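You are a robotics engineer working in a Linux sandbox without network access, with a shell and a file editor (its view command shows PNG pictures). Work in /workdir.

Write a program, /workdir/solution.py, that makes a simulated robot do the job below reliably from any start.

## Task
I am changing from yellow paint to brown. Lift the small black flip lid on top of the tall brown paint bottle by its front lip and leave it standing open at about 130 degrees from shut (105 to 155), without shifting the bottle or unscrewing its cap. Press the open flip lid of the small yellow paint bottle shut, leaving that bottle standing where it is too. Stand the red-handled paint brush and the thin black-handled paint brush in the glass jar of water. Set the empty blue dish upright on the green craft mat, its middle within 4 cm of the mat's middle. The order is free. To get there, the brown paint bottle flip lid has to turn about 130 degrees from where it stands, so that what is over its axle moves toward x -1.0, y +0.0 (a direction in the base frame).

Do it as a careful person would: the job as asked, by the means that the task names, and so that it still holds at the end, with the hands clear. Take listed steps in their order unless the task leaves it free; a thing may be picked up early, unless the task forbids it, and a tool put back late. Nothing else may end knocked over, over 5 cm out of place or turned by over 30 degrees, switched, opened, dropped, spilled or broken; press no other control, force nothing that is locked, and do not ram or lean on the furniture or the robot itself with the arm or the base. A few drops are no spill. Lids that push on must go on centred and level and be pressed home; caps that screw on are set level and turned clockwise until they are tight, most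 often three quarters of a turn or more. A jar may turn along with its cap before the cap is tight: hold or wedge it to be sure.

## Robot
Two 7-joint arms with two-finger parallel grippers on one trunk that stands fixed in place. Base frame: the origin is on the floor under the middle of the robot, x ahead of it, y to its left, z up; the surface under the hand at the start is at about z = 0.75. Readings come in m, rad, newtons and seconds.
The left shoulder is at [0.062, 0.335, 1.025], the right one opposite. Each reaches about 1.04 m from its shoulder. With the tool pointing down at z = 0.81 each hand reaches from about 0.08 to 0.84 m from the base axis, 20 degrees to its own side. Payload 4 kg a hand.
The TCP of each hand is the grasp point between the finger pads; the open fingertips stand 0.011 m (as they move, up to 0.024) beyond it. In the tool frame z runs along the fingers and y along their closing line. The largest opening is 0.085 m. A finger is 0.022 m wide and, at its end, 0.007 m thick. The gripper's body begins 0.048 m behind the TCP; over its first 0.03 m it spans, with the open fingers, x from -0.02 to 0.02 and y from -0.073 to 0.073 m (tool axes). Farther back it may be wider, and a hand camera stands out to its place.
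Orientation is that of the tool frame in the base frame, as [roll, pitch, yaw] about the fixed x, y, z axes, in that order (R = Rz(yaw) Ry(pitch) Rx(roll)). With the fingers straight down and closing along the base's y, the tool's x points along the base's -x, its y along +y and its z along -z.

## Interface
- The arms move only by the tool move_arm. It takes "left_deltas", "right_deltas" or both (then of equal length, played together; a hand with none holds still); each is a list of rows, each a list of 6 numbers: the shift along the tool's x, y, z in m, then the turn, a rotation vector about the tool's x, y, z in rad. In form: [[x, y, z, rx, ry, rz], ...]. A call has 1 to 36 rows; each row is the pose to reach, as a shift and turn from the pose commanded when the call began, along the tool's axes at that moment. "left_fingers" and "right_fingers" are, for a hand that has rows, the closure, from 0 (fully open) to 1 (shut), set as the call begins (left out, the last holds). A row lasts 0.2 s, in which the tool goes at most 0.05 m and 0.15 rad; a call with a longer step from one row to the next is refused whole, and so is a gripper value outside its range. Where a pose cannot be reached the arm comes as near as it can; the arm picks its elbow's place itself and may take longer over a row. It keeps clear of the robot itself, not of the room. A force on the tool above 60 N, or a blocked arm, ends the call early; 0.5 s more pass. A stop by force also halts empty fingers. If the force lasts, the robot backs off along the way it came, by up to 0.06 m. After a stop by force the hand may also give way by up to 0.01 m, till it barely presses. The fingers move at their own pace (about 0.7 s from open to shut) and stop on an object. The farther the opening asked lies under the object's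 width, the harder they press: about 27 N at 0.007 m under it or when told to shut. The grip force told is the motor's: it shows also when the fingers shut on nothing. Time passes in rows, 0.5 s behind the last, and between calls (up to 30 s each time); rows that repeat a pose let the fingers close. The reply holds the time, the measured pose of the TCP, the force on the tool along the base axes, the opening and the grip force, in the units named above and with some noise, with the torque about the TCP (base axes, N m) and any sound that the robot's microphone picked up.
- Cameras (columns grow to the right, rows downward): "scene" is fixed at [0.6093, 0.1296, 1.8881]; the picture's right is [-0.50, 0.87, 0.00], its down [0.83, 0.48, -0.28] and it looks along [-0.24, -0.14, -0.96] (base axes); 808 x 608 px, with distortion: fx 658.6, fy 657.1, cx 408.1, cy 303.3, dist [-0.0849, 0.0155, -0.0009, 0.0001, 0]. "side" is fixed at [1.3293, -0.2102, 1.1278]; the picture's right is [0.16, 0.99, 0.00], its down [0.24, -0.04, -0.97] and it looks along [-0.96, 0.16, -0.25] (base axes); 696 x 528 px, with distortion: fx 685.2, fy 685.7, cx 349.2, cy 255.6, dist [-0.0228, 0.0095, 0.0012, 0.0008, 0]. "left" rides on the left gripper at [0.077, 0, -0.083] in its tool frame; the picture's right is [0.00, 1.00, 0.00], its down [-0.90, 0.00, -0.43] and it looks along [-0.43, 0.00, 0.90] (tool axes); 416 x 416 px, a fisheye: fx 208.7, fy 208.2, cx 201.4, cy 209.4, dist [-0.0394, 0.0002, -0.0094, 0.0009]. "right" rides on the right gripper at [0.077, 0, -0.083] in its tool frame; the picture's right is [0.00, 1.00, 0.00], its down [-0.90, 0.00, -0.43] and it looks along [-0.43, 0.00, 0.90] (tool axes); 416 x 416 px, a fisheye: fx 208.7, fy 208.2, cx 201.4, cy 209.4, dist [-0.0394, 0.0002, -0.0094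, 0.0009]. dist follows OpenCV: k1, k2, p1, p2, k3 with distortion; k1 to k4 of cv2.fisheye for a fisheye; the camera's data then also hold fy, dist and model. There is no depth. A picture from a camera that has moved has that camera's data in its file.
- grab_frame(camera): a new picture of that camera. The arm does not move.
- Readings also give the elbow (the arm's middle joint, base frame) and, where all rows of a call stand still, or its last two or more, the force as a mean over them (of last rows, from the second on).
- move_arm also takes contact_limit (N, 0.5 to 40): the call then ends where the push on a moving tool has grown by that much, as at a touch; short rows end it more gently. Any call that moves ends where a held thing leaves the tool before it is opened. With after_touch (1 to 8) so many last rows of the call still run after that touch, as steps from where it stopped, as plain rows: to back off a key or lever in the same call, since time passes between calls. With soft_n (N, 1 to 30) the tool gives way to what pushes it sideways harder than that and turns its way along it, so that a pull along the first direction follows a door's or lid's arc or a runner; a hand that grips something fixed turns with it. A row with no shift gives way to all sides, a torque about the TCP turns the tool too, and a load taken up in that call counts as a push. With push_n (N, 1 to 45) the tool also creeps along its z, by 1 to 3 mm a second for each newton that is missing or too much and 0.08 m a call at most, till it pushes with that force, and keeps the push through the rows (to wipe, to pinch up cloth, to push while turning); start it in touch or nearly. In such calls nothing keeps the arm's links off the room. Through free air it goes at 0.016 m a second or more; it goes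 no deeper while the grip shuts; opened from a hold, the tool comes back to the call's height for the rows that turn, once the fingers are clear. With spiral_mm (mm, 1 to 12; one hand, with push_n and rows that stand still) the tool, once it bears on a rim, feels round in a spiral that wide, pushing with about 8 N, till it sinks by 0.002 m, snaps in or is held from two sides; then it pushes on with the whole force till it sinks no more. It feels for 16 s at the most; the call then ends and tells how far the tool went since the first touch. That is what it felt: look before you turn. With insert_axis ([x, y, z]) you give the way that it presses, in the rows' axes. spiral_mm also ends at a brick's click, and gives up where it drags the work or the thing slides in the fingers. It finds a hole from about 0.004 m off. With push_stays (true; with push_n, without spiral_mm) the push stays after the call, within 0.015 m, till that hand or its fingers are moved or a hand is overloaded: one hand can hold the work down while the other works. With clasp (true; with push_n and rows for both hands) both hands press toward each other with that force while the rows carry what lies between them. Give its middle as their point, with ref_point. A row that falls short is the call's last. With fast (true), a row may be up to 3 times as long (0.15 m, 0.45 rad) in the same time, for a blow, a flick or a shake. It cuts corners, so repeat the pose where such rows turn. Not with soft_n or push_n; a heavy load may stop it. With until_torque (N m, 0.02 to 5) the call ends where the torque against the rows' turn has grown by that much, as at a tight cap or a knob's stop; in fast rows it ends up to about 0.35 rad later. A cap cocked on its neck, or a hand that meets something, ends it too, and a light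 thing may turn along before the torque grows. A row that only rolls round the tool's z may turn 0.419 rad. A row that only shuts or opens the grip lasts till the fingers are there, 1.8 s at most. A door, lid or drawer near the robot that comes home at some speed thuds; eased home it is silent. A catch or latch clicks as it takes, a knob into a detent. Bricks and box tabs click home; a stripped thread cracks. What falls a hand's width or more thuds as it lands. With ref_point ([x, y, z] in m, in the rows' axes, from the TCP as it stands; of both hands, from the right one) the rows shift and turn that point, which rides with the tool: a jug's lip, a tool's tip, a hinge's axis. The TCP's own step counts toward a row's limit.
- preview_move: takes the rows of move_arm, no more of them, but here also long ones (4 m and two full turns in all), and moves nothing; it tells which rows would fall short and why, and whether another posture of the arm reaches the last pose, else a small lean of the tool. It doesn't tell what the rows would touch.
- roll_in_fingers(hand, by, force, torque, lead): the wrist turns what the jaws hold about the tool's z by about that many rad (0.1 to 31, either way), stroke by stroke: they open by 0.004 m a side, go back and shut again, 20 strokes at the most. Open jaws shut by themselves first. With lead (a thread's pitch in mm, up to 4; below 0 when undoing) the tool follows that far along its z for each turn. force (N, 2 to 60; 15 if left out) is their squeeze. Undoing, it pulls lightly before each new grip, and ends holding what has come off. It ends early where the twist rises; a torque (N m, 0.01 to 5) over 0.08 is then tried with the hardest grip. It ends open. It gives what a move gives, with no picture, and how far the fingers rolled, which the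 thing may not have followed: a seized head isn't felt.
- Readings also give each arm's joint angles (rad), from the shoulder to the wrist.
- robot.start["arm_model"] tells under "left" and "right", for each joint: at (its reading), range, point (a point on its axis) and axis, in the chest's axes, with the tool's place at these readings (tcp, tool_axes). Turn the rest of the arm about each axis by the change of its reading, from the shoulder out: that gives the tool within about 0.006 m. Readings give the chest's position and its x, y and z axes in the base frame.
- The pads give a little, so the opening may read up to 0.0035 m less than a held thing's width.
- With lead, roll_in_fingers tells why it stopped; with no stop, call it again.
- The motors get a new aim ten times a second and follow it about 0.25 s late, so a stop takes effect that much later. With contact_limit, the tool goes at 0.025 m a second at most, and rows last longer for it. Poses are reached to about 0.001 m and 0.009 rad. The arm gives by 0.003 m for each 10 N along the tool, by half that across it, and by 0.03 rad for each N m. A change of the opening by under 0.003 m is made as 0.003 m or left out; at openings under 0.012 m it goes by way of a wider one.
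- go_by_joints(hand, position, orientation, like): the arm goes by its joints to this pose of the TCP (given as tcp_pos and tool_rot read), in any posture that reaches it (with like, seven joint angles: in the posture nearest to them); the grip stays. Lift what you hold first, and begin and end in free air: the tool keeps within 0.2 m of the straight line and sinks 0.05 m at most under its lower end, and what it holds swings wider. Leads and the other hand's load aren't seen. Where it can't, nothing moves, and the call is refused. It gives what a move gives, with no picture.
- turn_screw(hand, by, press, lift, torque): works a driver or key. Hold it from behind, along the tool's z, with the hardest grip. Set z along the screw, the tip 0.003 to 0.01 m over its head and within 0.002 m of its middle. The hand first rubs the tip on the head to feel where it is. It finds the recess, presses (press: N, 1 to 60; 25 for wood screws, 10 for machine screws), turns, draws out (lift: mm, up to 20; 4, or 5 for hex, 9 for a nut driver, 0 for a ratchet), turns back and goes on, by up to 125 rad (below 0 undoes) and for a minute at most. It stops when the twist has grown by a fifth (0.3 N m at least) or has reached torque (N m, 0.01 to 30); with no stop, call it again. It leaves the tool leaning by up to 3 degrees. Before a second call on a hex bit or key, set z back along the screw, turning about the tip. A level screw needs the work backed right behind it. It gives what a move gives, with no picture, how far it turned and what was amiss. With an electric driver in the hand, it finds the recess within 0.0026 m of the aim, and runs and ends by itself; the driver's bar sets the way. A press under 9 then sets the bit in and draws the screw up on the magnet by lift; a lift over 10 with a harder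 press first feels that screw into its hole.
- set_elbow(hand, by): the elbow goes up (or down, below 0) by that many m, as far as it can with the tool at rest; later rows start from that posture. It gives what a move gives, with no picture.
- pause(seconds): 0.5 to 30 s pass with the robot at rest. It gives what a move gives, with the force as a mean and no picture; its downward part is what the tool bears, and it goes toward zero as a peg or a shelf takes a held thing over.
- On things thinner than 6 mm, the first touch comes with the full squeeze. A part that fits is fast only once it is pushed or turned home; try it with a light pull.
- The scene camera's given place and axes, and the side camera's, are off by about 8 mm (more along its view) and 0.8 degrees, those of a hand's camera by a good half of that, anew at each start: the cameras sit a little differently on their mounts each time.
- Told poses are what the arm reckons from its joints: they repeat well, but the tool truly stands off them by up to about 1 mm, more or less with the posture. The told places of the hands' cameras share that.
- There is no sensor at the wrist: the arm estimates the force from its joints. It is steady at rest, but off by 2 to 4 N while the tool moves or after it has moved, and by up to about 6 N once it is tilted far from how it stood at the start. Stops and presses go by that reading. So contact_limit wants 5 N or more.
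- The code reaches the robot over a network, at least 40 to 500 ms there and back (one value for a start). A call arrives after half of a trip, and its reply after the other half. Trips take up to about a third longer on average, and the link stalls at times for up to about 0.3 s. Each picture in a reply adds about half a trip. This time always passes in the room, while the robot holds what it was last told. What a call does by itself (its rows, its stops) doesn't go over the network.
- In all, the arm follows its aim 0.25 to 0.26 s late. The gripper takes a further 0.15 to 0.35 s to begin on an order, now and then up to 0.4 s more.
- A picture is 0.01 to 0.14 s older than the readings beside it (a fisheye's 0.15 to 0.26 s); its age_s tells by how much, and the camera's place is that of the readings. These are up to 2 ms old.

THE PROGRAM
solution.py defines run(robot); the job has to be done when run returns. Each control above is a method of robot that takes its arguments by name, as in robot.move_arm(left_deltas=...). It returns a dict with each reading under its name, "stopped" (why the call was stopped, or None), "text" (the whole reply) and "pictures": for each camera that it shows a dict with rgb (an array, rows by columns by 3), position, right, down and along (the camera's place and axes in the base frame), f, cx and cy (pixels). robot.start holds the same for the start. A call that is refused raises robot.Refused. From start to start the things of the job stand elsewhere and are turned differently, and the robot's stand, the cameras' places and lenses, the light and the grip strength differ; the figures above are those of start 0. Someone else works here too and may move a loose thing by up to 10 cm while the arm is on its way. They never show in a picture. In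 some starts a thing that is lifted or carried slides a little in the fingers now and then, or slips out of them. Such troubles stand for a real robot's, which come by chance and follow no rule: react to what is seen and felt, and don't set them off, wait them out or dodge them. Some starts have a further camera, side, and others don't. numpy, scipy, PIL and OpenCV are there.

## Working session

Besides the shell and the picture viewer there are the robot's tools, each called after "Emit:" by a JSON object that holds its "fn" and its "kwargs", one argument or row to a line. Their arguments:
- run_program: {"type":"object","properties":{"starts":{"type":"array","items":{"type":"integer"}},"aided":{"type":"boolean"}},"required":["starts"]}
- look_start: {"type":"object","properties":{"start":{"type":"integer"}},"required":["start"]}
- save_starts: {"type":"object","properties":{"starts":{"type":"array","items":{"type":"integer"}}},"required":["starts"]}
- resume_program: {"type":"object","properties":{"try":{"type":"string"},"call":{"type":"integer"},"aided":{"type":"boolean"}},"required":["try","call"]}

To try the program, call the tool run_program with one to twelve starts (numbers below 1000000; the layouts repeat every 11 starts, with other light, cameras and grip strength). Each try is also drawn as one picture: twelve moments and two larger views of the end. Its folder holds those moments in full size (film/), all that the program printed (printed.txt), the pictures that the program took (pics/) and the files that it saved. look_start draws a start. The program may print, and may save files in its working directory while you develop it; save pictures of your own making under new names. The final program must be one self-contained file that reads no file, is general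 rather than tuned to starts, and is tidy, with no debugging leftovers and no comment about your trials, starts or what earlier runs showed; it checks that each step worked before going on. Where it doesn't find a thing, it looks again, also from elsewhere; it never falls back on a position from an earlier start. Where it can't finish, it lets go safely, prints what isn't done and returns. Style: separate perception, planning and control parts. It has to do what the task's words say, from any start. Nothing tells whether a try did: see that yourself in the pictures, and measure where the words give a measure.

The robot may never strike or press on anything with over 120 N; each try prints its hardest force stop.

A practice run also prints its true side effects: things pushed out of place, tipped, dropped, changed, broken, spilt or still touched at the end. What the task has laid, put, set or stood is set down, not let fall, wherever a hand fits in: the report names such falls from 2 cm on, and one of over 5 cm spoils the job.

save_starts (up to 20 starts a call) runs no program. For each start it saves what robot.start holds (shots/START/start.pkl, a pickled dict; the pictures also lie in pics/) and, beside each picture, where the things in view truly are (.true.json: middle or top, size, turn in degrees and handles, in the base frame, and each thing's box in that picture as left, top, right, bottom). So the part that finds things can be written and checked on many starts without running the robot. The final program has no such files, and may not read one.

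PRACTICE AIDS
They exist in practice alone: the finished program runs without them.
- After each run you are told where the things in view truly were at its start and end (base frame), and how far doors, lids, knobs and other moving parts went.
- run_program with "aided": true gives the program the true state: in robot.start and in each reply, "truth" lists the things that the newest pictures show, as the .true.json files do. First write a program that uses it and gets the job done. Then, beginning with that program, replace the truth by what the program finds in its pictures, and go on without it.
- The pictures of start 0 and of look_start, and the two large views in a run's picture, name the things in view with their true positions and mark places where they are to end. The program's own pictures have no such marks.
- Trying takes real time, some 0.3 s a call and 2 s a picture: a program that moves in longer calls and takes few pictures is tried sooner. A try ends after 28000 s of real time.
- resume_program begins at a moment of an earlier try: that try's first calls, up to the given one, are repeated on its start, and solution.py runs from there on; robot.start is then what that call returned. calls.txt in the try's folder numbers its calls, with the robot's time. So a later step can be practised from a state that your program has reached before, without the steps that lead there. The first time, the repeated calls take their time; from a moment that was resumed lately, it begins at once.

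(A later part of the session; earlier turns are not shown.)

Emit:
{"fn": "run_program", "kwargs": {
  "starts": [171,172,173,174,175,176,177,178,179,180,181,182]
}}

```text
start 171: the program ran to its end; ended at 794 s after 444 calls; force stops 0; side effects: none; picture: runs/039_start171/film.png
truly, at the start (base frame, m): brown paint bottle flip lid middle [0.637, 0.101, 0.9], turned to -0.0 degrees (shut 0.0, open 165.0); flat paint brush middle [0.664, -0.275, 0.754], turned -180.0 degrees; brush water jar middle [0.525, -0.335, 0.797], turned 90.0 degrees; round paint brush middle [0.779, -0.275, 0.754], turned -179.0 degrees; blue mixing dish middle [0.605, -0.245, 0.764], turned 90.0 degrees; green craft mat middle [0.503, 0.301, 0.751], turned 145.0 degrees; yellow paint bottle flip lid middle [0.503, -0.203, 0.855], turned to 100.0 degrees (shut 0.0, open 165.0); white paint bottle flip lid middle [0.491, -0.245, 0.846], turned to -0.0 degrees (shut 0.0, open 165.0); white paint bottle cap middle [0.49, -0.245, 0.835], turned 75.0 degrees; yellow paint bottle cap middle [0.52, -0.2, 0.835], turned 100.0 degrees; glue gun plug middle [0.412, -0.352, 0.789], turned 90.0 degrees; white paint bottle middle [0.49, -0.245, 0.794], turned 75.0 degrees; loaded glue stick middle [0.337, 0.011, 0.881], slid to 0.0 (shut 0.0, open 0.055); yellow paint bottle middle [0.52, -0.2, 0.794], turned 100.0 degrees; hot glue gun middle [0.354, -0.006, 0.827], turned 90.0 degrees; heat tool plug middle [0.412, -0.448, 0.789], turned 90.0 degrees
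truly, at the end (base frame, m): brown paint bottle flip lid middle [0.614, 0.1, 0.907], turned to 123.0 degrees (shut 0.0, open 165.0); flat paint brush middle [0.528, -0.353, 0.837], turned 170.0 degrees; brush water jar middle [0.525, -0.335, 0.797], turned 90.0 degrees; round paint brush middle [0.517, -0.351, 0.833], turned 160.0 degrees; blue mixing dish middle [0.506, 0.3, 0.766], turned 91.0 degrees; green craft mat middle [0.503, 0.301, 0.751], turned 145.0 degrees; yellow paint bottle flip lid middle [0.52, -0.2, 0.846], turned to -0.0 degrees (shut 0.0, open 165.0); heat tool plug middle [0.412, -0.448, 0.789], turned 90.0 degrees; glue gun plug middle [0.412, -0.352, 0.789], turned 90.0 degrees; heat tool switch middle [0.585, -0.539, 0.803], slid to 0.0 (shut 0.0, open 0.006)
truly, parts that move: brown paint bottle flip lid turns from 0 (shut) to 165 (open) degrees: -0 at the start, -0 to 123 on the way, 123 at the end; yellow paint bottle flip lid turns from 0 (shut) to 165 (open) degrees: 100 at the start, -0 to 100 on the way, -0 at the end; white paint bottle flip lid turns from 0 (shut) to 165 (open) degrees: -0 at the start, -0 to -0 on the way, -0 at the end; loaded glue stick slides from 0 (shut) to 55 (open) mm: 0 at the start, 0 to 0 on the way, 0 at the end; glue gun switch slides from 0 (shut) to 5 (open) mm: -0 at the start, -0 to -0 on the way, -0 at the end; glue gun trigger turns from 0 (shut) to 20 (open) degrees: -0 at the start, -0 to -0 on the way, -0 at the end; decoupage glue bottle flip lid turns from 0 (shut) to 165 (open) degrees: -0 at the start, -0 to -0 on the way, -0 at the end; heat tool switch slides from 0 (shut) to 6 (open) mm: 0 at the start, 0 to 0 on the way, 0 at the end
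The job is done.

start 172: the program ran to its end; ended at 936 s after 485 calls; force stops 0; side effects: none; picture: runs/039_start172/film.png
truly, at the start (base frame, m): brown paint bottle flip lid middle [0.537, 0.151, 0.9], turned to -0.0 degrees (shut 0.0, open 165.0); flat paint brush middle [0.564, -0.225, 0.754], turned -180.0 degrees; brush water jar middle [0.425, -0.285, 0.797], turned 90.0 degrees; round paint brush middle [0.679, -0.225, 0.754], turned -179.0 degrees; blue mixing dish middle [0.505, -0.195, 0.764], turned 90.0 degrees; green craft mat middle [0.403, 0.351, 0.751], turned 145.0 degrees; yellow paint bottle flip lid middle [0.403, -0.153, 0.855], turned to 100.0 degrees (shut 0.0, open 165.0); brown paint bottle cap middle [0.537, 0.151, 0.889], turned 90.0 degrees; white paint bottle flip lid middle [0.391, -0.195, 0.846], turned to -0.0 degrees (shut 0.0, open 165.0); white paint bottle cap middle [0.39, -0.195, 0.835], turned 75.0 degrees; yellow paint bottle cap middle [0.42, -0.15, 0.835], turned 100.0 degrees; brown paint bottle middle [0.537, 0.151, 0.821], turned 90.0 degrees; decoupage glue bottle flip lid middle [0.596, 0.16, 0.842], turned to -0.0 degrees (shut 0.0, open 165.0); loaded glue stick middle [0.237, 0.061, 0.881], slid to 0.0 (shut 0.0, open 0.055); decoupage glue bottle cap middle [0.595, 0.16, 0.832], turned 98.0 degrees; white paint bottle middle [0.39, -0.195, 0.794], turned 75.0 degrees
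truly, at the end (base frame, m): brown paint bottle flip lid middle [0.513, 0.149, 0.906], turned to 126.5 degrees (shut 0.0, open 165.0); flat paint brush middle [0.422, -0.268, 0.836], turned 7.0 degrees; brush water jar middle [0.425, -0.285, 0.797], turned 90.0 degrees; round paint brush middle [0.43, -0.267, 0.834], turned -35.0 degrees; blue mixing dish middle [0.402, 0.35, 0.766], turned 90.0 degrees; green craft mat middle [0.403, 0.351, 0.751], turned 145.0 degrees; yellow paint bottle flip lid middle [0.42, -0.15, 0.846], turned to -0.0 degrees (shut 0.0, open 165.0); heat tool plug middle [0.312, -0.398, 0.789], turned 90.0 degrees; heat tool switch middle [0.485, -0.489, 0.803], slid to 0.0 (shut 0.0, open 0.006); craft heat tool middle [0.489, -0.461, 0.776], turned 82.0 degrees; glue gun plug middle [0.312, -0.302, 0.789], turned 90.0 degrees
truly, parts that move: brown paint bottle flip lid turns from 0 (shut) to 165 (open) degrees: -0 at the start, -0 to 126.5 on the way, 126.5 at the end; yellow paint bottle flip lid turns from 0 (shut) to 165 (open) degrees: 100 at the start, -0 to 100 on the way, -0 at the end; white paint bottle flip lid turns from 0 (shut) to 165 (open) degrees: -0 at the start, -0 to -0 on the way, -0 at the end; decoupage glue bottle flip lid turns from 0 (shut) to 165 (open) degrees: -0 at the start, -0 to -0 on the way, -0 at the end; loaded glue stick slides from 0 (shut) to 55 (open) mm: 0 at the start, 0 to 0 on the way, 0 at the end; glue gun trigger turns from 0 (shut) to 20 (open) degrees: -0 at the start, -0 to -0 on the way, -0 at the end; heat tool switch slides from 0 (shut) to 6 (open) mm: 0 at the start, 0 to 0 on the way, 0 at the end; fairy light switch slides from 0 (shut) to 6 (open) mm: 0 at the start, 0 to 0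 on the way, 0 at the end
Trying to open the brown bottle's lid: the finger missed the lip
The job is done.

start 173: the program ran to its end; ended at 923 s after 445 calls; force stops 0; side effects: none; picture: runs/039_start173/film.png
truly, at the start (base frame, m): brown paint bottle flip lid middle [0.587, 0.051, 0.9], turned to -0.0 degrees (shut 0.0, open 165.0); flat paint brush middle [0.614, -0.325, 0.754], turned -180.0 degrees; brush water jar middle [0.475, -0.385, 0.797], turned 90.0 degrees; round paint brush middle [0.729, -0.325, 0.754], turned -179.0 degrees; blue mixing dish middle [0.555, -0.295, 0.764], turned 90.0 degrees; green craft mat middle [0.453, 0.251, 0.751], turned 145.0 degrees; yellow paint bottle flip lid middle [0.453, -0.253, 0.855], turned to 100.0 degrees (shut 0.0, open 165.0); brown paint bottle cap middle [0.587, 0.051, 0.889], turned 90.0 degrees; white paint bottle flip lid middle [0.441, -0.295, 0.846], turned to -0.0 degrees (shut 0.0, open 165.0); white paint bottle cap middle [0.44, -0.295, 0.835], turned 75.0 degrees; yellow paint bottle cap middle [0.47, -0.25, 0.835], turned 100.0 degrees; loaded glue stick middle [0.287, -0.039, 0.881], slid to 0.0 (shut 0.0, open 0.055); white paint bottle middle [0.44, -0.295, 0.794], turned 75.0 degrees; yellow paint bottle middle [0.47, -0.25, 0.794], turned 100.0 degrees; brown paint bottle middle [0.587, 0.051, 0.821], turned 90.0 degrees; decoupage glue bottle flip lid middle [0.646, 0.06, 0.842], turned to -0.0 degrees (shut 0.0, open 165.0)
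truly, at the end (base frame, m): brown paint bottle flip lid middle [0.561, 0.052, 0.905], turned to 134.3 degrees (shut 0.0, open 165.0); flat paint brush middle [0.466, -0.401, 0.836], turned 162.0 degrees; brush water jar middle [0.475, -0.385, 0.797], turned 90.0 degrees; round paint brush middle [0.476, -0.402, 0.832], turned 153.0 degrees; blue mixing dish middle [0.452, 0.248, 0.766], turned 86.0 degrees; green craft mat middle [0.453, 0.251, 0.751], turned 145.0 degrees; yellow paint bottle flip lid middle [0.47, -0.25, 0.846], turned to -0.0 degrees (shut 0.0, open 165.0); heat tool plug middle [0.362, -0.498, 0.789], turned 90.0 degrees; glue gun plug middle [0.362, -0.402, 0.789], turned 90.0 degrees; heat tool switch middle [0.535, -0.589, 0.803], slid to 0.0 (shut 0.0, open 0.006); craft heat tool middle [0.539, -0.561, 0.776], turned 82.0 degrees; white paint bottle flip lid middle [0.441, -0.295, 0.846], turned to -0.0 degrees (shut 0.0, open 165.0); white paint bottle cap middle [0.44, -0.295, 0.835], turned 75.0 degrees
truly, parts that move: brown paint bottle flip lid turns from 0 (shut) to 165 (open) degrees: -0 at the start, -0 to 134.3 on the way, 134.3 at the end; yellow paint bottle flip lid turns from 0 (shut) to 165 (open) degrees: 100 at the start, -0 to 100 on the way, -0 at the end; white paint bottle flip lid turns from 0 (shut) to 165 (open) degrees: -0 at the start, -0 to -0 on the way, -0 at the end; loaded glue stick slides from 0 (shut) to 55 (open) mm: 0 at the start, 0 to 0 on the way, 0 at the end; decoupage glue bottle flip lid turns from 0 (shut) to 165 (open) degrees: -0 at the start, -0 to -0 on the way, -0 at the end; heat tool switch slides from 0 (shut) to 6 (open) mm: 0 at the start, 0 to 0 on the way, 0 at the end; glue gun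 trigger turns from 0 (shut) to 20 (open) degrees: -0 at the start, -0 to -0 on the way, -0 at the end
The job is done.

start 174: the program ran to its end; ended at 790 s after 445 calls; force stops 0; side effects: none; picture: runs/039_start174/film.png
truly, at the start (base frame, m): brown paint bottle flip lid middle [0.587, 0.151, 0.9], turned to -0.0 degrees (shut 0.0, open 165.0); flat paint brush middle [0.614, -0.225, 0.754], turned -180.0 degrees; brush water jar middle [0.475, -0.285, 0.797], turned 90.0 degrees; round paint brush middle [0.729, -0.225, 0.754], turned -179.0 degrees; blue mixing dish middle [0.555, -0.195, 0.764], turned 90.0 degrees; green craft mat middle [0.453, 0.351, 0.751], turned 145.0 degrees; yellow paint bottle flip lid middle [0.453, -0.153, 0.855], turned to 100.0 degrees (shut 0.0, open 165.0); brown paint bottle cap middle [0.587, 0.151, 0.889], turned 90.0 degrees; white paint bottle flip lid middle [0.441, -0.195, 0.846], turned to -0.0 degrees (shut 0.0, open 165.0); loaded glue stick middle [0.287, 0.061, 0.881], slid to 0.0 (shut 0.0, open 0.055); white paint bottle cap middle [0.44, -0.195, 0.835], turned 75.0 degrees; yellow paint bottle cap middle [0.47, -0.15, 0.835], turned 100.0 degrees; hot glue gun middle [0.304, 0.044, 0.827], turned 90.0 degrees; brown paint bottle middle [0.587, 0.151, 0.821], turned 90.0 degrees; glue gun plug middle [0.362, -0.302, 0.789], turned 90.0 degrees; decoupage glue bottle flip lid middle [0.646, 0.16, 0.842], turned to -0.0 degrees (shut 0.0, open 165.0)
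truly, at the end (base frame, m): brown paint bottle flip lid middle [0.562, 0.15, 0.906], turned to 128.8 degrees (shut 0.0, open 165.0); flat paint brush middle [0.485, -0.3, 0.837], turned -148.0 degrees; brush water jar middle [0.475, -0.285, 0.797], turned 90.0 degrees; round paint brush middle [0.494, -0.292, 0.834], turned 180.0 degrees; blue mixing dish middle [0.453, 0.351, 0.766], turned 90.0 degrees; green craft mat middle [0.453, 0.351, 0.751], turned 145.0 degrees; yellow paint bottle flip lid middle [0.469, -0.15, 0.846], turned to -0.0 degrees (shut 0.0, open 165.0); heat tool plug middle [0.362, -0.398, 0.789], turned 90.0 degrees; heat tool switch middle [0.535, -0.489, 0.803], slid to 0.0 (shut 0.0, open 0.006); glue gun plug middle [0.362, -0.302, 0.789], turned 90.0 degrees; craft heat tool middle [0.539, -0.461, 0.776], turned 82.0 degrees
truly, parts that move: brown paint bottle flip lid turns from 0 (shut) to 165 (open) degrees: -0 at the start, -0 to 128.8 on the way, 128.8 at the end; yellow paint bottle flip lid turns from 0 (shut) to 165 (open) degrees: 100 at the start, -0 to 100 on the way, -0 at the end; white paint bottle flip lid turns from 0 (shut) to 165 (open) degrees: -0 at the start, -0 to -0 on the way, -0 at the end; loaded glue stick slides from 0 (shut) to 55 (open) mm: 0 at the start, 0 to 0 on the way, 0 at the end; decoupage glue bottle flip lid turns from 0 (shut) to 165 (open) degrees: -0 at the start, -0 to -0 on the way, -0 at the end; glue gun trigger turns from 0 (shut) to 20 (open) degrees: -0 at the start, -0 to -0 on the way, -0 at the end; glue gun switch slides from 0 (shut) to 5 (open) mm: -0 at the start, -0 to -0 on the way, -0 at the end; heat tool switch slides from 0 (shut) to 6 (open) mm: 0 at the start, 0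 to 0 on the way, 0 at the end
The job is done.

start 175: the program ran to its end; ended at 858 s after 487 calls; force stops 0; side effects: none; picture: runs/039_start175/film.png
truly, at the start (base frame, m): brown paint bottle flip lid middle [0.537, 0.101, 0.9], turned to -0.0 degrees (shut 0.0, open 165.0); flat paint brush middle [0.564, -0.275, 0.754], turned -180.0 degrees; brush water jar middle [0.425, -0.335, 0.797], turned 90.0 degrees; round paint brush middle [0.679, -0.275, 0.754], turned -179.0 degrees; blue mixing dish middle [0.505, -0.245, 0.764], turned 90.0 degrees; green craft mat middle [0.403, 0.301, 0.751], turned 145.0 degrees; yellow paint bottle flip lid middle [0.403, -0.203, 0.855], turned to 100.0 degrees (shut 0.0, open 165.0); white paint bottle flip lid middle [0.391, -0.245, 0.846], turned to -0.0 degrees (shut 0.0, open 165.0); white paint bottle cap middle [0.39, -0.245, 0.835], turned 75.0 degrees; yellow paint bottle cap middle [0.42, -0.2, 0.835], turned 100.0 degrees; loaded glue stick middle [0.237, 0.011, 0.881], slid to 0.0 (shut 0.0, open 0.055); brown paint bottle cap middle [0.537, 0.101, 0.889], turned 90.0 degrees; white paint bottle middle [0.39, -0.245, 0.794], turned 75.0 degrees; yellow paint bottle middle [0.42, -0.2, 0.794], turned 100.0 degrees; glue gun plug middle [0.312, -0.352, 0.789], turned 90.0 degrees; hot glue gun middle [0.254, -0.006, 0.827], turned 90.0 degrees
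truly, at the end (base frame, m): brown paint bottle flip lid middle [0.513, 0.102, 0.907], turned to 124.0 degrees (shut 0.0, open 165.0); flat paint brush middle [0.416, -0.351, 0.836], turned 162.0 degrees; brush water jar middle [0.425, -0.335, 0.797], turned 90.0 degrees; round paint brush middle [0.427, -0.353, 0.833], turned 162.0 degrees; blue mixing dish middle [0.403, 0.299, 0.766], turned 90.0 degrees; green craft mat middle [0.403, 0.301, 0.751], turned 145.0 degrees; yellow paint bottle flip lid middle [0.419, -0.2, 0.846], turned to -0.0 degrees (shut 0.0, open 165.0); heat tool plug middle [0.312, -0.448, 0.789], turned 90.0 degrees; heat tool switch middle [0.485, -0.539, 0.803], slid to 0.0 (shut 0.0, open 0.006); glue gun plug middle [0.312, -0.352, 0.789], turned 90.0 degrees; craft heat tool middle [0.489, -0.511, 0.776], turned 82.0 degrees
truly, parts that move: brown paint bottle flip lid turns from 0 (shut) to 165 (open) degrees: -0 at the start, -0 to 124 on the way, 124 at the end; yellow paint bottle flip lid turns from 0 (shut) to 165 (open) degrees: 100 at the start, -0 to 100 on the way, -0 at the end; white paint bottle flip lid turns from 0 (shut) to 165 (open) degrees: -0 at the start, -0 to -0 on the way, -0 at the end; loaded glue stick slides from 0 (shut) to 55 (open) mm: 0 at the start, 0 to 0 on the way, 0 at the end; glue gun trigger turns from 0 (shut) to 20 (open) degrees: -0 at the start, -0 to -0 on the way, -0 at the end; decoupage glue bottle flip lid turns from 0 (shut) to 165 (open) degrees: -0 at the start, -0 to -0 on the way, -0 at the end; heat tool switch slides from 0 (shut) to 6 (open) mm: 0 at the start, 0 to 0 on the way, 0 at the end; fairy light switch slides from 0 (shut) to 6 (open) mm: 0 at the start, 0 to 0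 on the way, 0 at the end
Trying to open the brown bottle's lid: the finger missed the lip
The job is done.

start 176: the program ran to its end; ended at 758 s after 443 calls; force stops 0; side effects: none; picture: runs/039_start176/film.png
truly, at the start (base frame, m): brown paint bottle flip lid middle [0.538, 0.1, 0.9], turned to -0.0 degrees (shut 0.0, open 165.0); flat paint brush middle [0.564, -0.275, 0.754], turned -180.0 degrees; brush water jar middle [0.41, -0.329, 0.797], turned 6.0 degrees; round paint brush middle [0.679, -0.275, 0.754], turned -179.0 degrees; blue mixing dish middle [0.505, -0.245, 0.764], turned 90.0 degrees; green craft mat middle [0.404, 0.3, 0.751], turned 145.0 degrees; yellow paint bottle flip lid middle [0.403, -0.203, 0.855], turned to 100.0 degrees (shut 0.0, open 165.0); loaded glue stick middle [0.237, 0.011, 0.881], slid to 0.0 (shut 0.0, open 0.055); white paint bottle flip lid middle [0.39, -0.245, 0.846], turned to -0.0 degrees (shut 0.0, open 165.0); brown paint bottle cap middle [0.537, 0.1, 0.889], turned 90.0 degrees; white paint bottle cap middle [0.39, -0.245, 0.835], turned 75.0 degrees; yellow paint bottle cap middle [0.42, -0.2, 0.835], turned 100.0 degrees; hot glue gun middle [0.254, -0.006, 0.827], turned 90.0 degrees; white paint bottle middle [0.39, -0.245, 0.794], turned 75.0 degrees; yellow paint bottle middle [0.42, -0.2, 0.794], turned 100.0 degrees; glue gun trigger middle [0.251, -0.004, 0.806], turned to -0.0 degrees (shut 0.0, open 20.0)
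truly, at the end (base frame, m): brown paint bottle flip lid middle [0.513, 0.1, 0.907], turned to 122.3 degrees (shut 0.0, open 165.0); flat paint brush middle [0.409, -0.348, 0.837], turned -154.0 degrees; brush water jar middle [0.41, -0.329, 0.797], turned 6.0 degrees; round paint brush middle [0.421, -0.343, 0.834], turned -167.0 degrees; blue mixing dish middle [0.403, 0.3, 0.766], turned 90.0 degrees; green craft mat middle [0.404, 0.3, 0.751], turned 145.0 degrees; yellow paint bottle flip lid middle [0.42, -0.2, 0.846], turned to -0.0 degrees (shut 0.0, open 165.0); heat tool plug middle [0.311, -0.448, 0.789], turned 90.0 degrees; heat tool switch middle [0.484, -0.54, 0.803], slid to 0.0 (shut 0.0, open 0.006); glue gun plug middle [0.311, -0.352, 0.789], turned 90.0 degrees; craft heat tool middle [0.488, -0.511, 0.776], turned 82.0 degrees
truly, parts that move: brown paint bottle flip lid turns from 0 (shut) to 165 (open) degrees: -0 at the start, -0 to 122.3 on the way, 122.3 at the end; yellow paint bottle flip lid turns from 0 (shut) to 165 (open) degrees: 100 at the start, -0 to 100 on the way, -0 at the end; loaded glue stick slides from 0 (shut) to 55 (open) mm: 0 at the start, 0 to 0 on the way, 0 at the end; white paint bottle flip lid turns from 0 (shut) to 165 (open) degrees: -0 at the start, -0 to -0 on the way, -0 at the end; glue gun trigger turns from 0 (shut) to 20 (open) degrees: -0 at the start, -0 to -0 on the way, -0 at the end; heat tool switch slides from 0 (shut) to 6 (open) mm: 0 at the start, 0 to 0 on the way, 0 at the end; decoupage glue bottle flip lid turns from 0 (shut) to 165 (open) degrees: -0 at the start, -0 to -0 on the way, -0 at the end
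The job is done.

start 177: the program ran to its end; ended at 792 s after 444 calls; force stops 0; side effects: none; picture: runs/039_start177/film.png
truly, at the start (base frame, m): brown paint bottle flip lid middle [0.537, 0.051, 0.9], turned to -0.0 degrees (shut 0.0, open 165.0); flat paint brush middle [0.564, -0.325, 0.754], turned -180.0 degrees; brush water jar middle [0.415, -0.373, 0.797], turned -82.0 degrees; round paint brush middle [0.679, -0.325, 0.754], turned -179.0 degrees; blue mixing dish middle [0.505, -0.295, 0.764], turned 90.0 degrees; green craft mat middle [0.403, 0.251, 0.751], turned 145.0 degrees; yellow paint bottle flip lid middle [0.403, -0.253, 0.855], turned to 100.0 degrees (shut 0.0, open 165.0); brown paint bottle cap middle [0.537, 0.051, 0.889], turned 90.0 degrees; white paint bottle flip lid middle [0.391, -0.295, 0.846], turned to -0.0 degrees (shut 0.0, open 165.0); white paint bottle cap middle [0.39, -0.295, 0.835], turned 75.0 degrees; yellow paint bottle cap middle [0.42, -0.25, 0.835], turned 100.0 degrees; decoupage glue bottle flip lid middle [0.596, 0.06, 0.842], turned to -0.0 degrees (shut 0.0, open 165.0); brown paint bottle middle [0.537, 0.051, 0.821], turned 90.0 degrees; decoupage glue bottle cap middle [0.595, 0.06, 0.832], turned 98.0 degrees; loaded glue stick middle [0.237, -0.039, 0.881], slid to 0.0 (shut 0.0, open 0.055); white paint bottle middle [0.39, -0.295, 0.794], turned 75.0 degrees
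truly, at the end (base frame, m): brown paint bottle flip lid middle [0.512, 0.052, 0.905], turned to 132.0 degrees (shut 0.0, open 165.0); flat paint brush middle [0.401, -0.386, 0.837], turned 156.0 degrees; brush water jar middle [0.415, -0.373, 0.797], turned -83.0 degrees; round paint brush middle [0.411, -0.389, 0.832], turned 158.0 degrees; blue mixing dish middle [0.403, 0.249, 0.766], turned 90.0 degrees; green craft mat middle [0.403, 0.251, 0.751], turned 145.0 degrees; yellow paint bottle flip lid middle [0.42, -0.25, 0.846], turned to -0.0 degrees (shut 0.0, open 165.0); heat tool plug middle [0.312, -0.498, 0.789], turned 90.0 degrees; glue gun plug middle [0.312, -0.402, 0.789], turned 90.0 degrees; heat tool switch middle [0.485, -0.589, 0.803], slid to 0.0 (shut 0.0, open 0.006); craft heat tool middle [0.489, -0.561, 0.776], turned 82.0 degrees; white paint bottle flip lid middle [0.391, -0.295, 0.846], turned to -0.0 degrees (shut 0.0, open 165.0); white paint bottle cap middle [0.39, -0.295, 0.835], turned 75.0 degrees
truly, parts that move: brown paint bottle flip lid turns from 0 (shut) to 165 (open) degrees: -0 at the start, -0 to 132 on the way, 132 at the end; yellow paint bottle flip lid turns from 0 (shut) to 165 (open) degrees: 100 at the start, -0 to 100 on the way, -0 at the end; white paint bottle flip lid turns from 0 (shut) to 165 (open) degrees: -0 at the start, -0 to -0 on the way, -0 at the end; decoupage glue bottle flip lid turns from 0 (shut) to 165 (open) degrees: -0 at the start, -0 to -0 on the way, -0 at the end; loaded glue stick slides from 0 (shut) to 55 (open) mm: 0 at the start, 0 to 0 on the way, 0 at the end; glue gun trigger turns from 0 (shut) to 20 (open) degrees: -0 at the start, -0 to -0 on the way, -0 at the end;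 heat tool switch slides from 0 (shut) to 6 (open) mm: 0 at the start, 0 to 0 on the way, 0 at the end
The job is done.

start 178: the program ran to its end; ended at 824 s after 491 calls; force stops 0; side effects: none; picture: runs/039_start178/film.png
truly, at the start (base frame, m): brown paint bottle flip lid middle [0.587, 0.101, 0.9], turned to -0.0 degrees (shut 0.0, open 165.0); flat paint brush middle [0.614, -0.275, 0.754], turned -180.0 degrees; brush water jar middle [0.461, -0.338, 0.797], turned 0.0 degrees; round paint brush middle [0.729, -0.275, 0.754], turned -179.0 degrees; blue mixing dish middle [0.555, -0.245, 0.764], turned 90.0 degrees; green craft mat middle [0.453, 0.301, 0.751], turned 145.0 degrees; yellow paint bottle flip lid middle [0.453, -0.203, 0.855], turned to 100.0 degrees (shut 0.0, open 165.0); white paint bottle flip lid middle [0.441, -0.245, 0.846], turned to -0.0 degrees (shut 0.0, open 165.0); brown paint bottle cap middle [0.587, 0.101, 0.889], turned 90.0 degrees; white paint bottle cap middle [0.44, -0.245, 0.835], turned 75.0 degrees; yellow paint bottle cap middle [0.47, -0.2, 0.835], turned 100.0 degrees; loaded glue stick middle [0.287, 0.011, 0.881], slid to 0.0 (shut 0.0, open 0.055); glue gun plug middle [0.362, -0.352, 0.789], turned 90.0 degrees; white paint bottle middle [0.44, -0.245, 0.794], turned 75.0 degrees; brown paint bottle middle [0.587, 0.101, 0.821], turned 90.0 degrees; yellow paint bottle middle [0.47, -0.2, 0.794], turned 100.0 degrees
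truly, at the end (base frame, m): brown paint bottle flip lid middle [0.562, 0.1, 0.905], turned to 131.6 degrees (shut 0.0, open 165.0); flat paint brush middle [0.464, -0.32, 0.836], turned 4.0 degrees; brush water jar middle [0.461, -0.338, 0.797], turned 0.0 degrees; round paint brush middle [0.472, -0.322, 0.834], turned -28.0 degrees; blue mixing dish middle [0.454, 0.299, 0.766], turned 85.0 degrees; green craft mat middle [0.453, 0.301, 0.751], turned 145.0 degrees; yellow paint bottle flip lid middle [0.47, -0.2, 0.846], turned to -0.0 degrees (shut 0.0, open 165.0); heat tool plug middle [0.362, -0.448, 0.789], turned 90.0 degrees; heat tool switch middle [0.535, -0.539, 0.803], slid to 0.0 (shut 0.0, open 0.006); glue gun plug middle [0.362, -0.352, 0.789], turned 90.0 degrees; craft heat tool middle [0.539, -0.511, 0.776], turned 82.0 degrees
truly, parts that move: brown paint bottle flip lid turns from 0 (shut) to 165 (open) degrees: -0 at the start, -0 to 131.6 on the way, 131.6 at the end; yellow paint bottle flip lid turns from 0 (shut) to 165 (open) degrees: 100 at the start, -0 to 100 on the way, -0 at the end; white paint bottle flip lid turns from 0 (shut) to 165 (open) degrees: -0 at the start, -0 to -0 on the way, -0 at the end; loaded glue stick slides from 0 (shut) to 55 (open) mm: 0 at the start, 0 to 0 on the way, 0 at the end; decoupage glue bottle flip lid turns from 0 (shut) to 165 (open) degrees: -0 at the start, -0 to -0 on the way, -0 at the end; glue gun trigger turns from 0 (shut) to 20 (open) degrees: -0 at the start, -0 to -0 on the way, -0 at the end; heat tool switch slides from 0 (shut) to 6 (open) mm: 0 at the start, 0 to 0 on the way, 0 at the end; glue gun switch slides from 0 (shut) to 5 (open) mm: -0 at the start, -0 to -0 on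 the way, -0 at the end
Trying to stand the red brush in the jar: the brush has turned in the fingers
The job is done.

start 179: the program ran to its end; ended at 795 s after 445 calls; force stops 0; side effects: none; picture: runs/039_start179/film.png
truly, at the start (base frame, m): brown paint bottle flip lid middle [0.637, 0.101, 0.9], turned to -0.0 degrees (shut 0.0, open 165.0); flat paint brush middle [0.664, -0.275, 0.754], turned -180.0 degrees; brush water jar middle [0.546, -0.336, 0.797], turned -179.0 degrees; round paint brush middle [0.779, -0.275, 0.754], turned -179.0 degrees; blue mixing dish middle [0.605, -0.245, 0.764], turned 90.0 degrees; green craft mat middle [0.503, 0.301, 0.751], turned 145.0 degrees; yellow paint bottle flip lid middle [0.503, -0.203, 0.855], turned to 100.0 degrees (shut 0.0, open 165.0); loaded glue stick middle [0.337, 0.011, 0.881], slid to 0.0 (shut 0.0, open 0.055); brown paint bottle cap middle [0.637, 0.101, 0.889], turned 90.0 degrees; white paint bottle flip lid middle [0.491, -0.245, 0.846], turned to -0.0 degrees (shut 0.0, open 165.0); white paint bottle cap middle [0.49, -0.245, 0.835], turned 75.0 degrees; hot glue gun middle [0.354, -0.006, 0.827], turned 90.0 degrees; yellow paint bottle cap middle [0.52, -0.2, 0.835], turned 100.0 degrees; glue gun plug middle [0.412, -0.352, 0.789], turned 90.0 degrees; glue gun trigger middle [0.351, -0.003, 0.806], turned to -0.0 degrees (shut 0.0, open 20.0); brown paint bottle middle [0.637, 0.101, 0.821], turned 90.0 degrees
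truly, at the end (base frame, m): brown paint bottle flip lid middle [0.613, 0.1, 0.906], turned to 128.1 degrees (shut 0.0, open 165.0); flat paint brush middle [0.541, -0.353, 0.836], turned 176.0 degrees; brush water jar middle [0.546, -0.336, 0.797], turned -179.0 degrees; round paint brush middle [0.551, -0.353, 0.832], turned 159.0 degrees; blue mixing dish middle [0.504, 0.301, 0.766], turned 89.0 degrees; green craft mat middle [0.503, 0.301, 0.751], turned 145.0 degrees; yellow paint bottle flip lid middle [0.52, -0.2, 0.846], turned to -0.0 degrees (shut 0.0, open 165.0); heat tool plug middle [0.412, -0.448, 0.789], turned 90.0 degrees; glue gun plug middle [0.412, -0.352, 0.789], turned 90.0 degrees; heat tool switch middle [0.585, -0.539, 0.803], slid to 0.0 (shut 0.0, open 0.006)
truly, parts that move: brown paint bottle flip lid turns from 0 (shut) to 165 (open) degrees: -0 at the start, -0 to 128.1 on the way, 128.1 at the end; yellow paint bottle flip lid turns from 0 (shut) to 165 (open) degrees: 100 at the start, -0 to 100 on the way, -0 at the end; loaded glue stick slides from 0 (shut) to 55 (open) mm: 0 at the start, 0 to 0 on the way, 0 at the end; white paint bottle flip lid turns from 0 (shut) to 165 (open) degrees: -0 at the start, -0 to -0 on the way, -0 at the end; glue gun trigger turns from 0 (shut) to 20 (open) degrees: -0 at the start, -0 to -0 on the way, -0 at the end; glue gun switch slides from 0 (shut) to 5 (open) mm: -0 at the start, -0 to -0 on the way, -0 at the end; decoupage glue bottle flip lid turns from 0 (shut) to 165 (open) degrees: -0 at the start, -0 to -0 on the way, -0 at the end; heat tool switch slides from 0 (shut) to 6 (open) mm: 0 at the start, 0 to 0 on the way, 0 at the end
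The job is done.

start 180: the program ran to its end; ended at 953 s after 444 calls; force stops 0; side effects: none; picture: runs/039_start180/film.png
truly, at the start (base frame, m): brown paint bottle flip lid middle [0.588, 0.15, 0.9], turned to -0.0 degrees (shut 0.0, open 165.0); flat paint brush middle [0.614, -0.225, 0.754], turned -180.0 degrees; brush water jar middle [0.469, -0.277, 0.797], turned -174.0 degrees; round paint brush middle [0.729, -0.225, 0.754], turned -179.0 degrees; blue mixing dish middle [0.555, -0.195, 0.764], turned 90.0 degrees; green craft mat middle [0.454, 0.35, 0.751], turned 145.0 degrees; yellow paint bottle flip lid middle [0.453, -0.153, 0.855], turned to 100.0 degrees (shut 0.0, open 165.0); brown paint bottle cap middle [0.587, 0.15, 0.889], turned 90.0 degrees; loaded glue stick middle [0.287, 0.061, 0.881], slid to 0.0 (shut 0.0, open 0.055); white paint bottle flip lid middle [0.44, -0.195, 0.846], turned to -0.0 degrees (shut 0.0, open 165.0); white paint bottle cap middle [0.44, -0.195, 0.835], turned 75.0 degrees; hot glue gun middle [0.304, 0.044, 0.827], turned 90.0 degrees; yellow paint bottle cap middle [0.47, -0.15, 0.835], turned 100.0 degrees; brown paint bottle middle [0.587, 0.15, 0.821], turned 90.0 degrees; decoupage glue bottle flip lid middle [0.646, 0.159, 0.842], turned to -0.0 degrees (shut 0.0, open 165.0); glue gun trigger middle [0.301, 0.046, 0.806], turned to -0.0 degrees (shut 0.0, open 20.0)
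truly, at the end (base frame, m): brown paint bottle flip lid middle [0.563, 0.149, 0.906], turned to 125.3 degrees (shut 0.0, open 165.0); flat paint brush middle [0.484, -0.288, 0.837], turned -149.0 degrees; brush water jar middle [0.469, -0.277, 0.797], turned -174.0 degrees; round paint brush middle [0.465, -0.297, 0.836], turned 178.0 degrees; blue mixing dish middle [0.455, 0.348, 0.766], turned 90.0 degrees; green craft mat middle [0.454, 0.35, 0.751], turned 145.0 degrees; yellow paint bottle flip lid middle [0.47, -0.151, 0.846], turned to -0.0 degrees (shut 0.0, open 165.0); heat tool plug middle [0.361, -0.398, 0.789], turned 90.0 degrees; heat tool switch middle [0.534, -0.49, 0.803], slid to 0.0 (shut 0.0, open 0.006); glue gun plug middle [0.361, -0.302, 0.789], turned 90.0 degrees; craft heat tool middle [0.538, -0.461, 0.776], turned 82.0 degrees
truly, parts that move: brown paint bottle flip lid turns from 0 (shut) to 165 (open) degrees: -0 at the start, -0 to 125.3 on the way, 125.3 at the end; yellow paint bottle flip lid turns from 0 (shut) to 165 (open) degrees: 100 at the start, -0 to 100 on the way, -0 at the end; loaded glue stick slides from 0 (shut) to 55 (open) mm: 0 at the start, 0 to 0 on the way, 0 at the end; white paint bottle flip lid turns from 0 (shut) to 165 (open) degrees: -0 at the start, -0 to -0 on the way, -0 at the end; decoupage glue bottle flip lid turns from 0 (shut) to 165 (open) degrees: -0 at the start, -0 to -0 on the way, -0 at the end; glue gun trigger turns from 0 (shut) to 20 (open) degrees: -0 at the start, -0 to -0 on the way, -0 at the end; glue gun switch slides from 0 (shut) to 5 (open) mm: -0 at the start, -0 to -0 on the way, -0 at the end; heat tool switch slides from 0 (shut) to 6 (open) mm: 0 at the start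, 0 to 0 on the way, 0 at the end
The job is done.

start 181: the program ran to its end; ended at 925 s after 444 calls; force stops 0; side effects: none; picture: runs/039_start181/film.png
truly, at the start (base frame, m): brown paint bottle flip lid middle [0.588, 0.1, 0.9], turned to -0.0 degrees (shut 0.0, open 165.0); flat paint brush middle [0.614, -0.275, 0.754], turned -180.0 degrees; brush water jar middle [0.518, -0.336, 0.797], turned -178.0 degrees; round paint brush middle [0.729, -0.275, 0.754], turned -179.0 degrees; blue mixing dish middle [0.555, -0.245, 0.764], turned 90.0 degrees; green craft mat middle [0.454, 0.3, 0.751], turned 145.0 degrees; yellow paint bottle flip lid middle [0.453, -0.203, 0.855], turned to 100.0 degrees (shut 0.0, open 165.0); white paint bottle flip lid middle [0.44, -0.245, 0.846], turned to -0.0 degrees (shut 0.0, open 165.0); white paint bottle cap middle [0.44, -0.245, 0.835], turned 75.0 degrees; loaded glue stick middle [0.287, 0.011, 0.881], slid to 0.0 (shut 0.0, open 0.055); yellow paint bottle cap middle [0.47, -0.2, 0.835], turned 100.0 degrees; glue gun plug middle [0.361, -0.352, 0.789], turned 90.0 degrees; white paint bottle middle [0.44, -0.245, 0.794], turned 75.0 degrees; heat tool plug middle [0.361, -0.448, 0.789], turned 90.0 degrees; yellow paint bottle middle [0.47, -0.2, 0.794], turned 100.0 degrees; hot glue gun middle [0.304, -0.006, 0.827], turned 90.0 degrees
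truly, at the end (base frame, m): brown paint bottle flip lid middle [0.563, 0.099, 0.906], turned to 126.6 degrees (shut 0.0, open 165.0); flat paint brush middle [0.51, -0.353, 0.837], turned -179.0 degrees; brush water jar middle [0.518, -0.336, 0.797], turned -179.0 degrees; round paint brush middle [0.519, -0.354, 0.833], turned 169.0 degrees; blue mixing dish middle [0.452, 0.302, 0.766], turned 96.0 degrees; green craft mat middle [0.454, 0.3, 0.751], turned 145.0 degrees; yellow paint bottle flip lid middle [0.47, -0.201, 0.846], turned to -0.0 degrees (shut 0.0, open 165.0); heat tool plug middle [0.361, -0.448, 0.789], turned 90.0 degrees; heat tool switch middle [0.534, -0.54, 0.803], slid to 0.0 (shut 0.0, open 0.006); glue gun plug middle [0.361, -0.352, 0.789], turned 90.0 degrees; craft heat tool middle [0.538, -0.511, 0.776], turned 82.0 degrees
truly, parts that move: brown paint bottle flip lid turns from 0 (shut) to 165 (open) degrees: -0 at the start, -0 to 126.6 on the way, 126.6 at the end; yellow paint bottle flip lid turns from 0 (shut) to 165 (open) degrees: 100 at the start, -0 to 100 on the way, -0 at the end; white paint bottle flip lid turns from 0 (shut) to 165 (open) degrees: -0 at the start, -0 to -0 on the way, -0 at the end; loaded glue stick slides from 0 (shut) to 55 (open) mm: 0 at the start, 0 to 0 on the way, 0 at the end; glue gun trigger turns from 0 (shut) to 20 (open) degrees: -0 at the start, -0 to -0 on the way, -0 at the end; heat tool switch slides from 0 (shut) to 6 (open) mm: 0 at the start, 0 to 0 on the way, 0 at the end; glue gun switch slides from 0 (shut) to 5 (open) mm: -0 at the start, -0 to -0 on the way, -0 at the end; decoupage glue bottle flip lid turns from 0 (shut) to 165 (open) degrees: -0 at the start, -0 to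 -0 on the way, -0 at the end
The job is done.

start 182: the program ran to its end; ended at 780 s after 444 calls; force stops 0; side effects: none; picture: runs/039_start182/film.png
truly, at the start (base frame, m): brown paint bottle flip lid middle [0.637, 0.101, 0.9], turned to -0.0 degrees (shut 0.0, open 165.0); flat paint brush middle [0.664, -0.275, 0.754], turned -180.0 degrees; brush water jar middle [0.525, -0.335, 0.797], turned 90.0 degrees; round paint brush middle [0.779, -0.275, 0.754], turned -179.0 degrees; blue mixing dish middle [0.605, -0.245, 0.764], turned 90.0 degrees; green craft mat middle [0.503, 0.301, 0.751], turned 145.0 degrees; yellow paint bottle flip lid middle [0.503, -0.203, 0.855], turned to 100.0 degrees (shut 0.0, open 165.0); loaded glue stick middle [0.337, 0.011, 0.881], slid to 0.0 (shut 0.0, open 0.055); brown paint bottle cap middle [0.637, 0.101, 0.889], turned 90.0 degrees; white paint bottle flip lid middle [0.491, -0.245, 0.846], turned to -0.0 degrees (shut 0.0, open 165.0); white paint bottle cap middle [0.49, -0.245, 0.835], turned 75.0 degrees; hot glue gun middle [0.354, -0.006, 0.827], turned 90.0 degrees; yellow paint bottle cap middle [0.52, -0.2, 0.835], turned 100.0 degrees; glue gun trigger middle [0.351, -0.003, 0.806], turned to -0.0 degrees (shut 0.0, open 20.0); brown paint bottle middle [0.637, 0.101, 0.821], turned 90.0 degrees; torn piece of paper wipe middle [0.477, 0.067, 0.757], its own corners [[0.525, 0.054, 0.76], [0.501, 0.104, 0.754], [0.424, 0.077, 0.76], [0.46, 0.025, 0.759]], 70% lying open
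truly, at the end (base frame, m): brown paint bottle flip lid middle [0.612, 0.1, 0.905], turned to 133.2 degrees (shut 0.0, open 165.0); flat paint brush middle [0.528, -0.317, 0.836], turned -1.0 degrees; brush water jar middle [0.525, -0.335, 0.797], turned 90.0 degrees; round paint brush middle [0.519, -0.319, 0.832], turned -22.0 degrees; blue mixing dish middle [0.503, 0.3, 0.766], turned 90.0 degrees; green craft mat middle [0.503, 0.301, 0.751], turned 145.0 degrees; yellow paint bottle flip lid middle [0.52, -0.2, 0.846], turned to -0.0 degrees (shut 0.0, open 165.0); heat tool plug middle [0.412, -0.448, 0.789], turned 90.0 degrees; glue gun plug middle [0.412, -0.352, 0.789], turned 90.0 degrees; heat tool switch middle [0.585, -0.539, 0.803], slid to 0.0 (shut 0.0, open 0.006)
truly, parts that move: brown paint bottle flip lid turns from 0 (shut) to 165 (open) degrees: -0 at the start, -0 to 133.2 on the way, 133.2 at the end; yellow paint bottle flip lid turns from 0 (shut) to 165 (open) degrees: 100 at the start, -0 to 100 on the way, -0 at the end; loaded glue stick slides from 0 (shut) to 55 (open) mm: 0 at the start, 0 to 0 on the way, 0 at the end; white paint bottle flip lid turns from 0 (shut) to 165 (open) degrees: -0 at the start, -0 to -0 on the way, -0 at the end; glue gun trigger turns from 0 (shut) to 20 (open) degrees: -0 at the start, -0 to -0 on the way, -0 at the end; glue gun switch slides from 0 (shut) to 5 (open) mm: -0 at the start, -0 to -0 on the way, -0 at the end; decoupage glue bottle flip lid turns from 0 (shut) to 165 (open) degrees: -0 at the start, -0 to -0 on the way, -0 at the end; heat tool switch slides from 0 (shut) to 6 (open) mm: 0 at the start, 0 to 0 on the way, 0 at the end
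The job is done.
```

```bash
cd /workdir; for s in 172 175; do echo == $s; cat runs/039_start$s/printed.txt; grep -n "" runs/039_start$s/calls.txt | sed -n 1,3p | cut -c1-250; done; ls runs/039_start178/pics | wc -l; ls runs/039_start178/pics | tr '\n' ' ' | cut -c1-3500
```

```text
== 172
Trying to open the brown bottle's lid: the finger missed the lip
The job is done.
1:1 4.6 s go_by_joints
2:2 7.8 s go_by_joints
3:3 9.0 s pause
== 175
Trying to open the brown bottle's lid: the finger missed the lip
The job is done.
1:1 4.8 s go_by_joints
2:2 8.5 s go_by_joints
3:3 9.7 s pause
242
000_left.json 000_left.png 000_right.json 000_right.png 000_scene.json 000_scene.png 000_side.json 000_side.png 005_left.json 005_left.png 009_left.json 009_left.png 013_left.json 013_left.png 016_left.json 016_left.png 020_left.json 020_left.png 023_left.json 023_left.png 027_left.json 027_left.png 031_left.json 031_left.png 036_right.json 036_right.png 040_right.json 040_right.png 044_right.json 044_right.png 047_right.json 047_right.png 051_right.json 051_right.png 054_right.json 054_right.png 058_right.json 058_right.png 062_right.json 062_right.png 067_right.json 067_right.png 070_right.json 070_right.png 074_right.json 074_right.png 077_right.json 077_right.png 092_left.json 092_left.png 094_right.json 094_right.png 117_right.json 117_right.png 120_right.json 120_right.png 123_right.json 123_right.png 126_right.json 126_right.png 133_left.json 133_left.png 136_left.json 136_left.png 139_left.json 139_left.png 143_left.json 143_left.png 148_right.json 148_right.png 152_right.json 152_right.png 155_right.json 155_right.png 158_right.json 158_right.png 166_right.json 166_right.png 180_left.json 180_left.png 183_left.json 183_left.png 186_left.json 186_left.png 189_left.json 189_left.png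 193_left.json 193_left.png 197_left.json 197_left.png 200_left.json 200_left.png 203_left.json 203_left.png 208_left.json 208_left.png 211_left.json 211_left.png 215_left.json 215_left.png 218_left.json 218_left.png 229_left.json 229_left.png 231_right.json 231_right.png 258_left.json 258_left.png 261_left.json 261_left.png 264_left.json 264_left.png 267_left.json 267_left.png 272_right.json 272_right.png 276_right.json 276_right.png 279_right.json 279_right.png 282_right.json 282_right.png 286_right.json 286_right.png 289_right.json 289_right.png 292_right.json 292_right.png 295_right.json 295_right.png 302_right.json 302_right.png 308_right.json 308_right.png 311_right.json 311_right.png 322_right.json 322_right.png 325_right.json 325_right.png 328_right.json 328_right.png 331_right.json 331_right.png 336_right.json 336_right.png 339_right.json 339_right.png 342_right.json 342_right.png 345_right.json 345_right.png 351_right.json 351_right.png 358_right.json 358_right.png 362_right.json 362_right.png 365_right.json 365_right.png 375_right.json 375_right.png 378_right.json 378_right.png 381_right.json 381_right.png 384_right.json 384_right.png 388_right.json 388_right.png 392_right.json 392_right.png 395_right.json 395_right.png 398_right.json 398_right.png 404_right.json 404_right.png 419_right.json 419_right.png 423_right.json 423_right.png 426_right.json 426_right.png 429_right.json 429_right.png 433_right.json 433_right.png 436_right.json 436_right.png 439_right.json 439_right.png 442_right.json 442_right.png 449_right.json 449_right.png 455_right.json 455_right.png 458_right.json 458_right.png 461_right.json 461_right.png 471_right.json 471_right.png 474_right.json 474_right.png 477_right.json 477_right.png 480_right.json 480_right.png 484_right.json 484_right.png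 487_right.json 487_right.png 490_right.json 490_right.png 493_right.json 493_right.png 498_left.json 498_left.png 502_left.json 502_left.png 505_left.json 505_left.png 508_left.json 508_left.png 512_left.json 512_left.png 515_left.json 515_left.png 518_left.json 518_left.png 521_left.json 521_left.png 526_left.json 526_left.png 529_left.json 529_left.png 532_left.json 532_left.png 535_left.json 535_left.png 
```

```bash
cd /workdir; for s in 172 175; do ls runs/039_start$s/pics | grep png | tr '\n' ' ' | sed 's/.png//g' | cut -c500-1100; echo; done
python3 - <<'P'
from PIL import Image
import glob
r='/workdir/runs/039_start178/pics/'
names=['302_right','308_right','311_right','322_right','325_right','351_right','358_right','362_right']
ims=[Image.open(r+n+'.png').convert('RGB') for n in names]
W=Image.new('RGB',(416*4,416*2))
for i,m in enumerate(ims): W.paste(m,(416*(i%4),416*(i//4)))
W.save('/tmp/m178.png')
P
```

```text
t 254_left 257_left 260_left 264_left 275_left 277_right 299_left 302_left 305_left 308_left 313_right 316_right 319_right 323_right 327_right 330_right 333_right 336_right 343_right 349_right 353_right 356_right 366_right 369_right 372_right 375_right 380_right 383_right 386_right 389_right 395_right 409_right 412_right 415_right 419_right 424_left 427_left 430_left 433_left 441_right 447_right 451_right 455_right 464_right 467_right 470_right 473_right 477_right 481_right 484_right 487_right 492_left 495_left 498_left 501_left 505_left 508_left 511_left 514_left 520_left 523_left 526_left 529

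ht 254_left 257_left 260_left 263_left 276_right 278_left 302_left 305_left 308_left 311_left 317_right 320_right 324_right 327_right 331_right 334_right 337_right 340_right 346_right 353_right 356_right 359_right 370_right 373_right 376_right 379_right 383_right 386_right 390_right 393_right 399_right 414_right 417_right 420_right 423_right 428_right 431_right 434_right 437_right 444_right 450_right 454_right 457_right 467_right 470_right 473_right 476_right 480_right 483_right 486_right 490_right 495_left 498_left 501_left 504_left 508_left 511_left 514_left 517_left 522_left 526_left 529_lef
```

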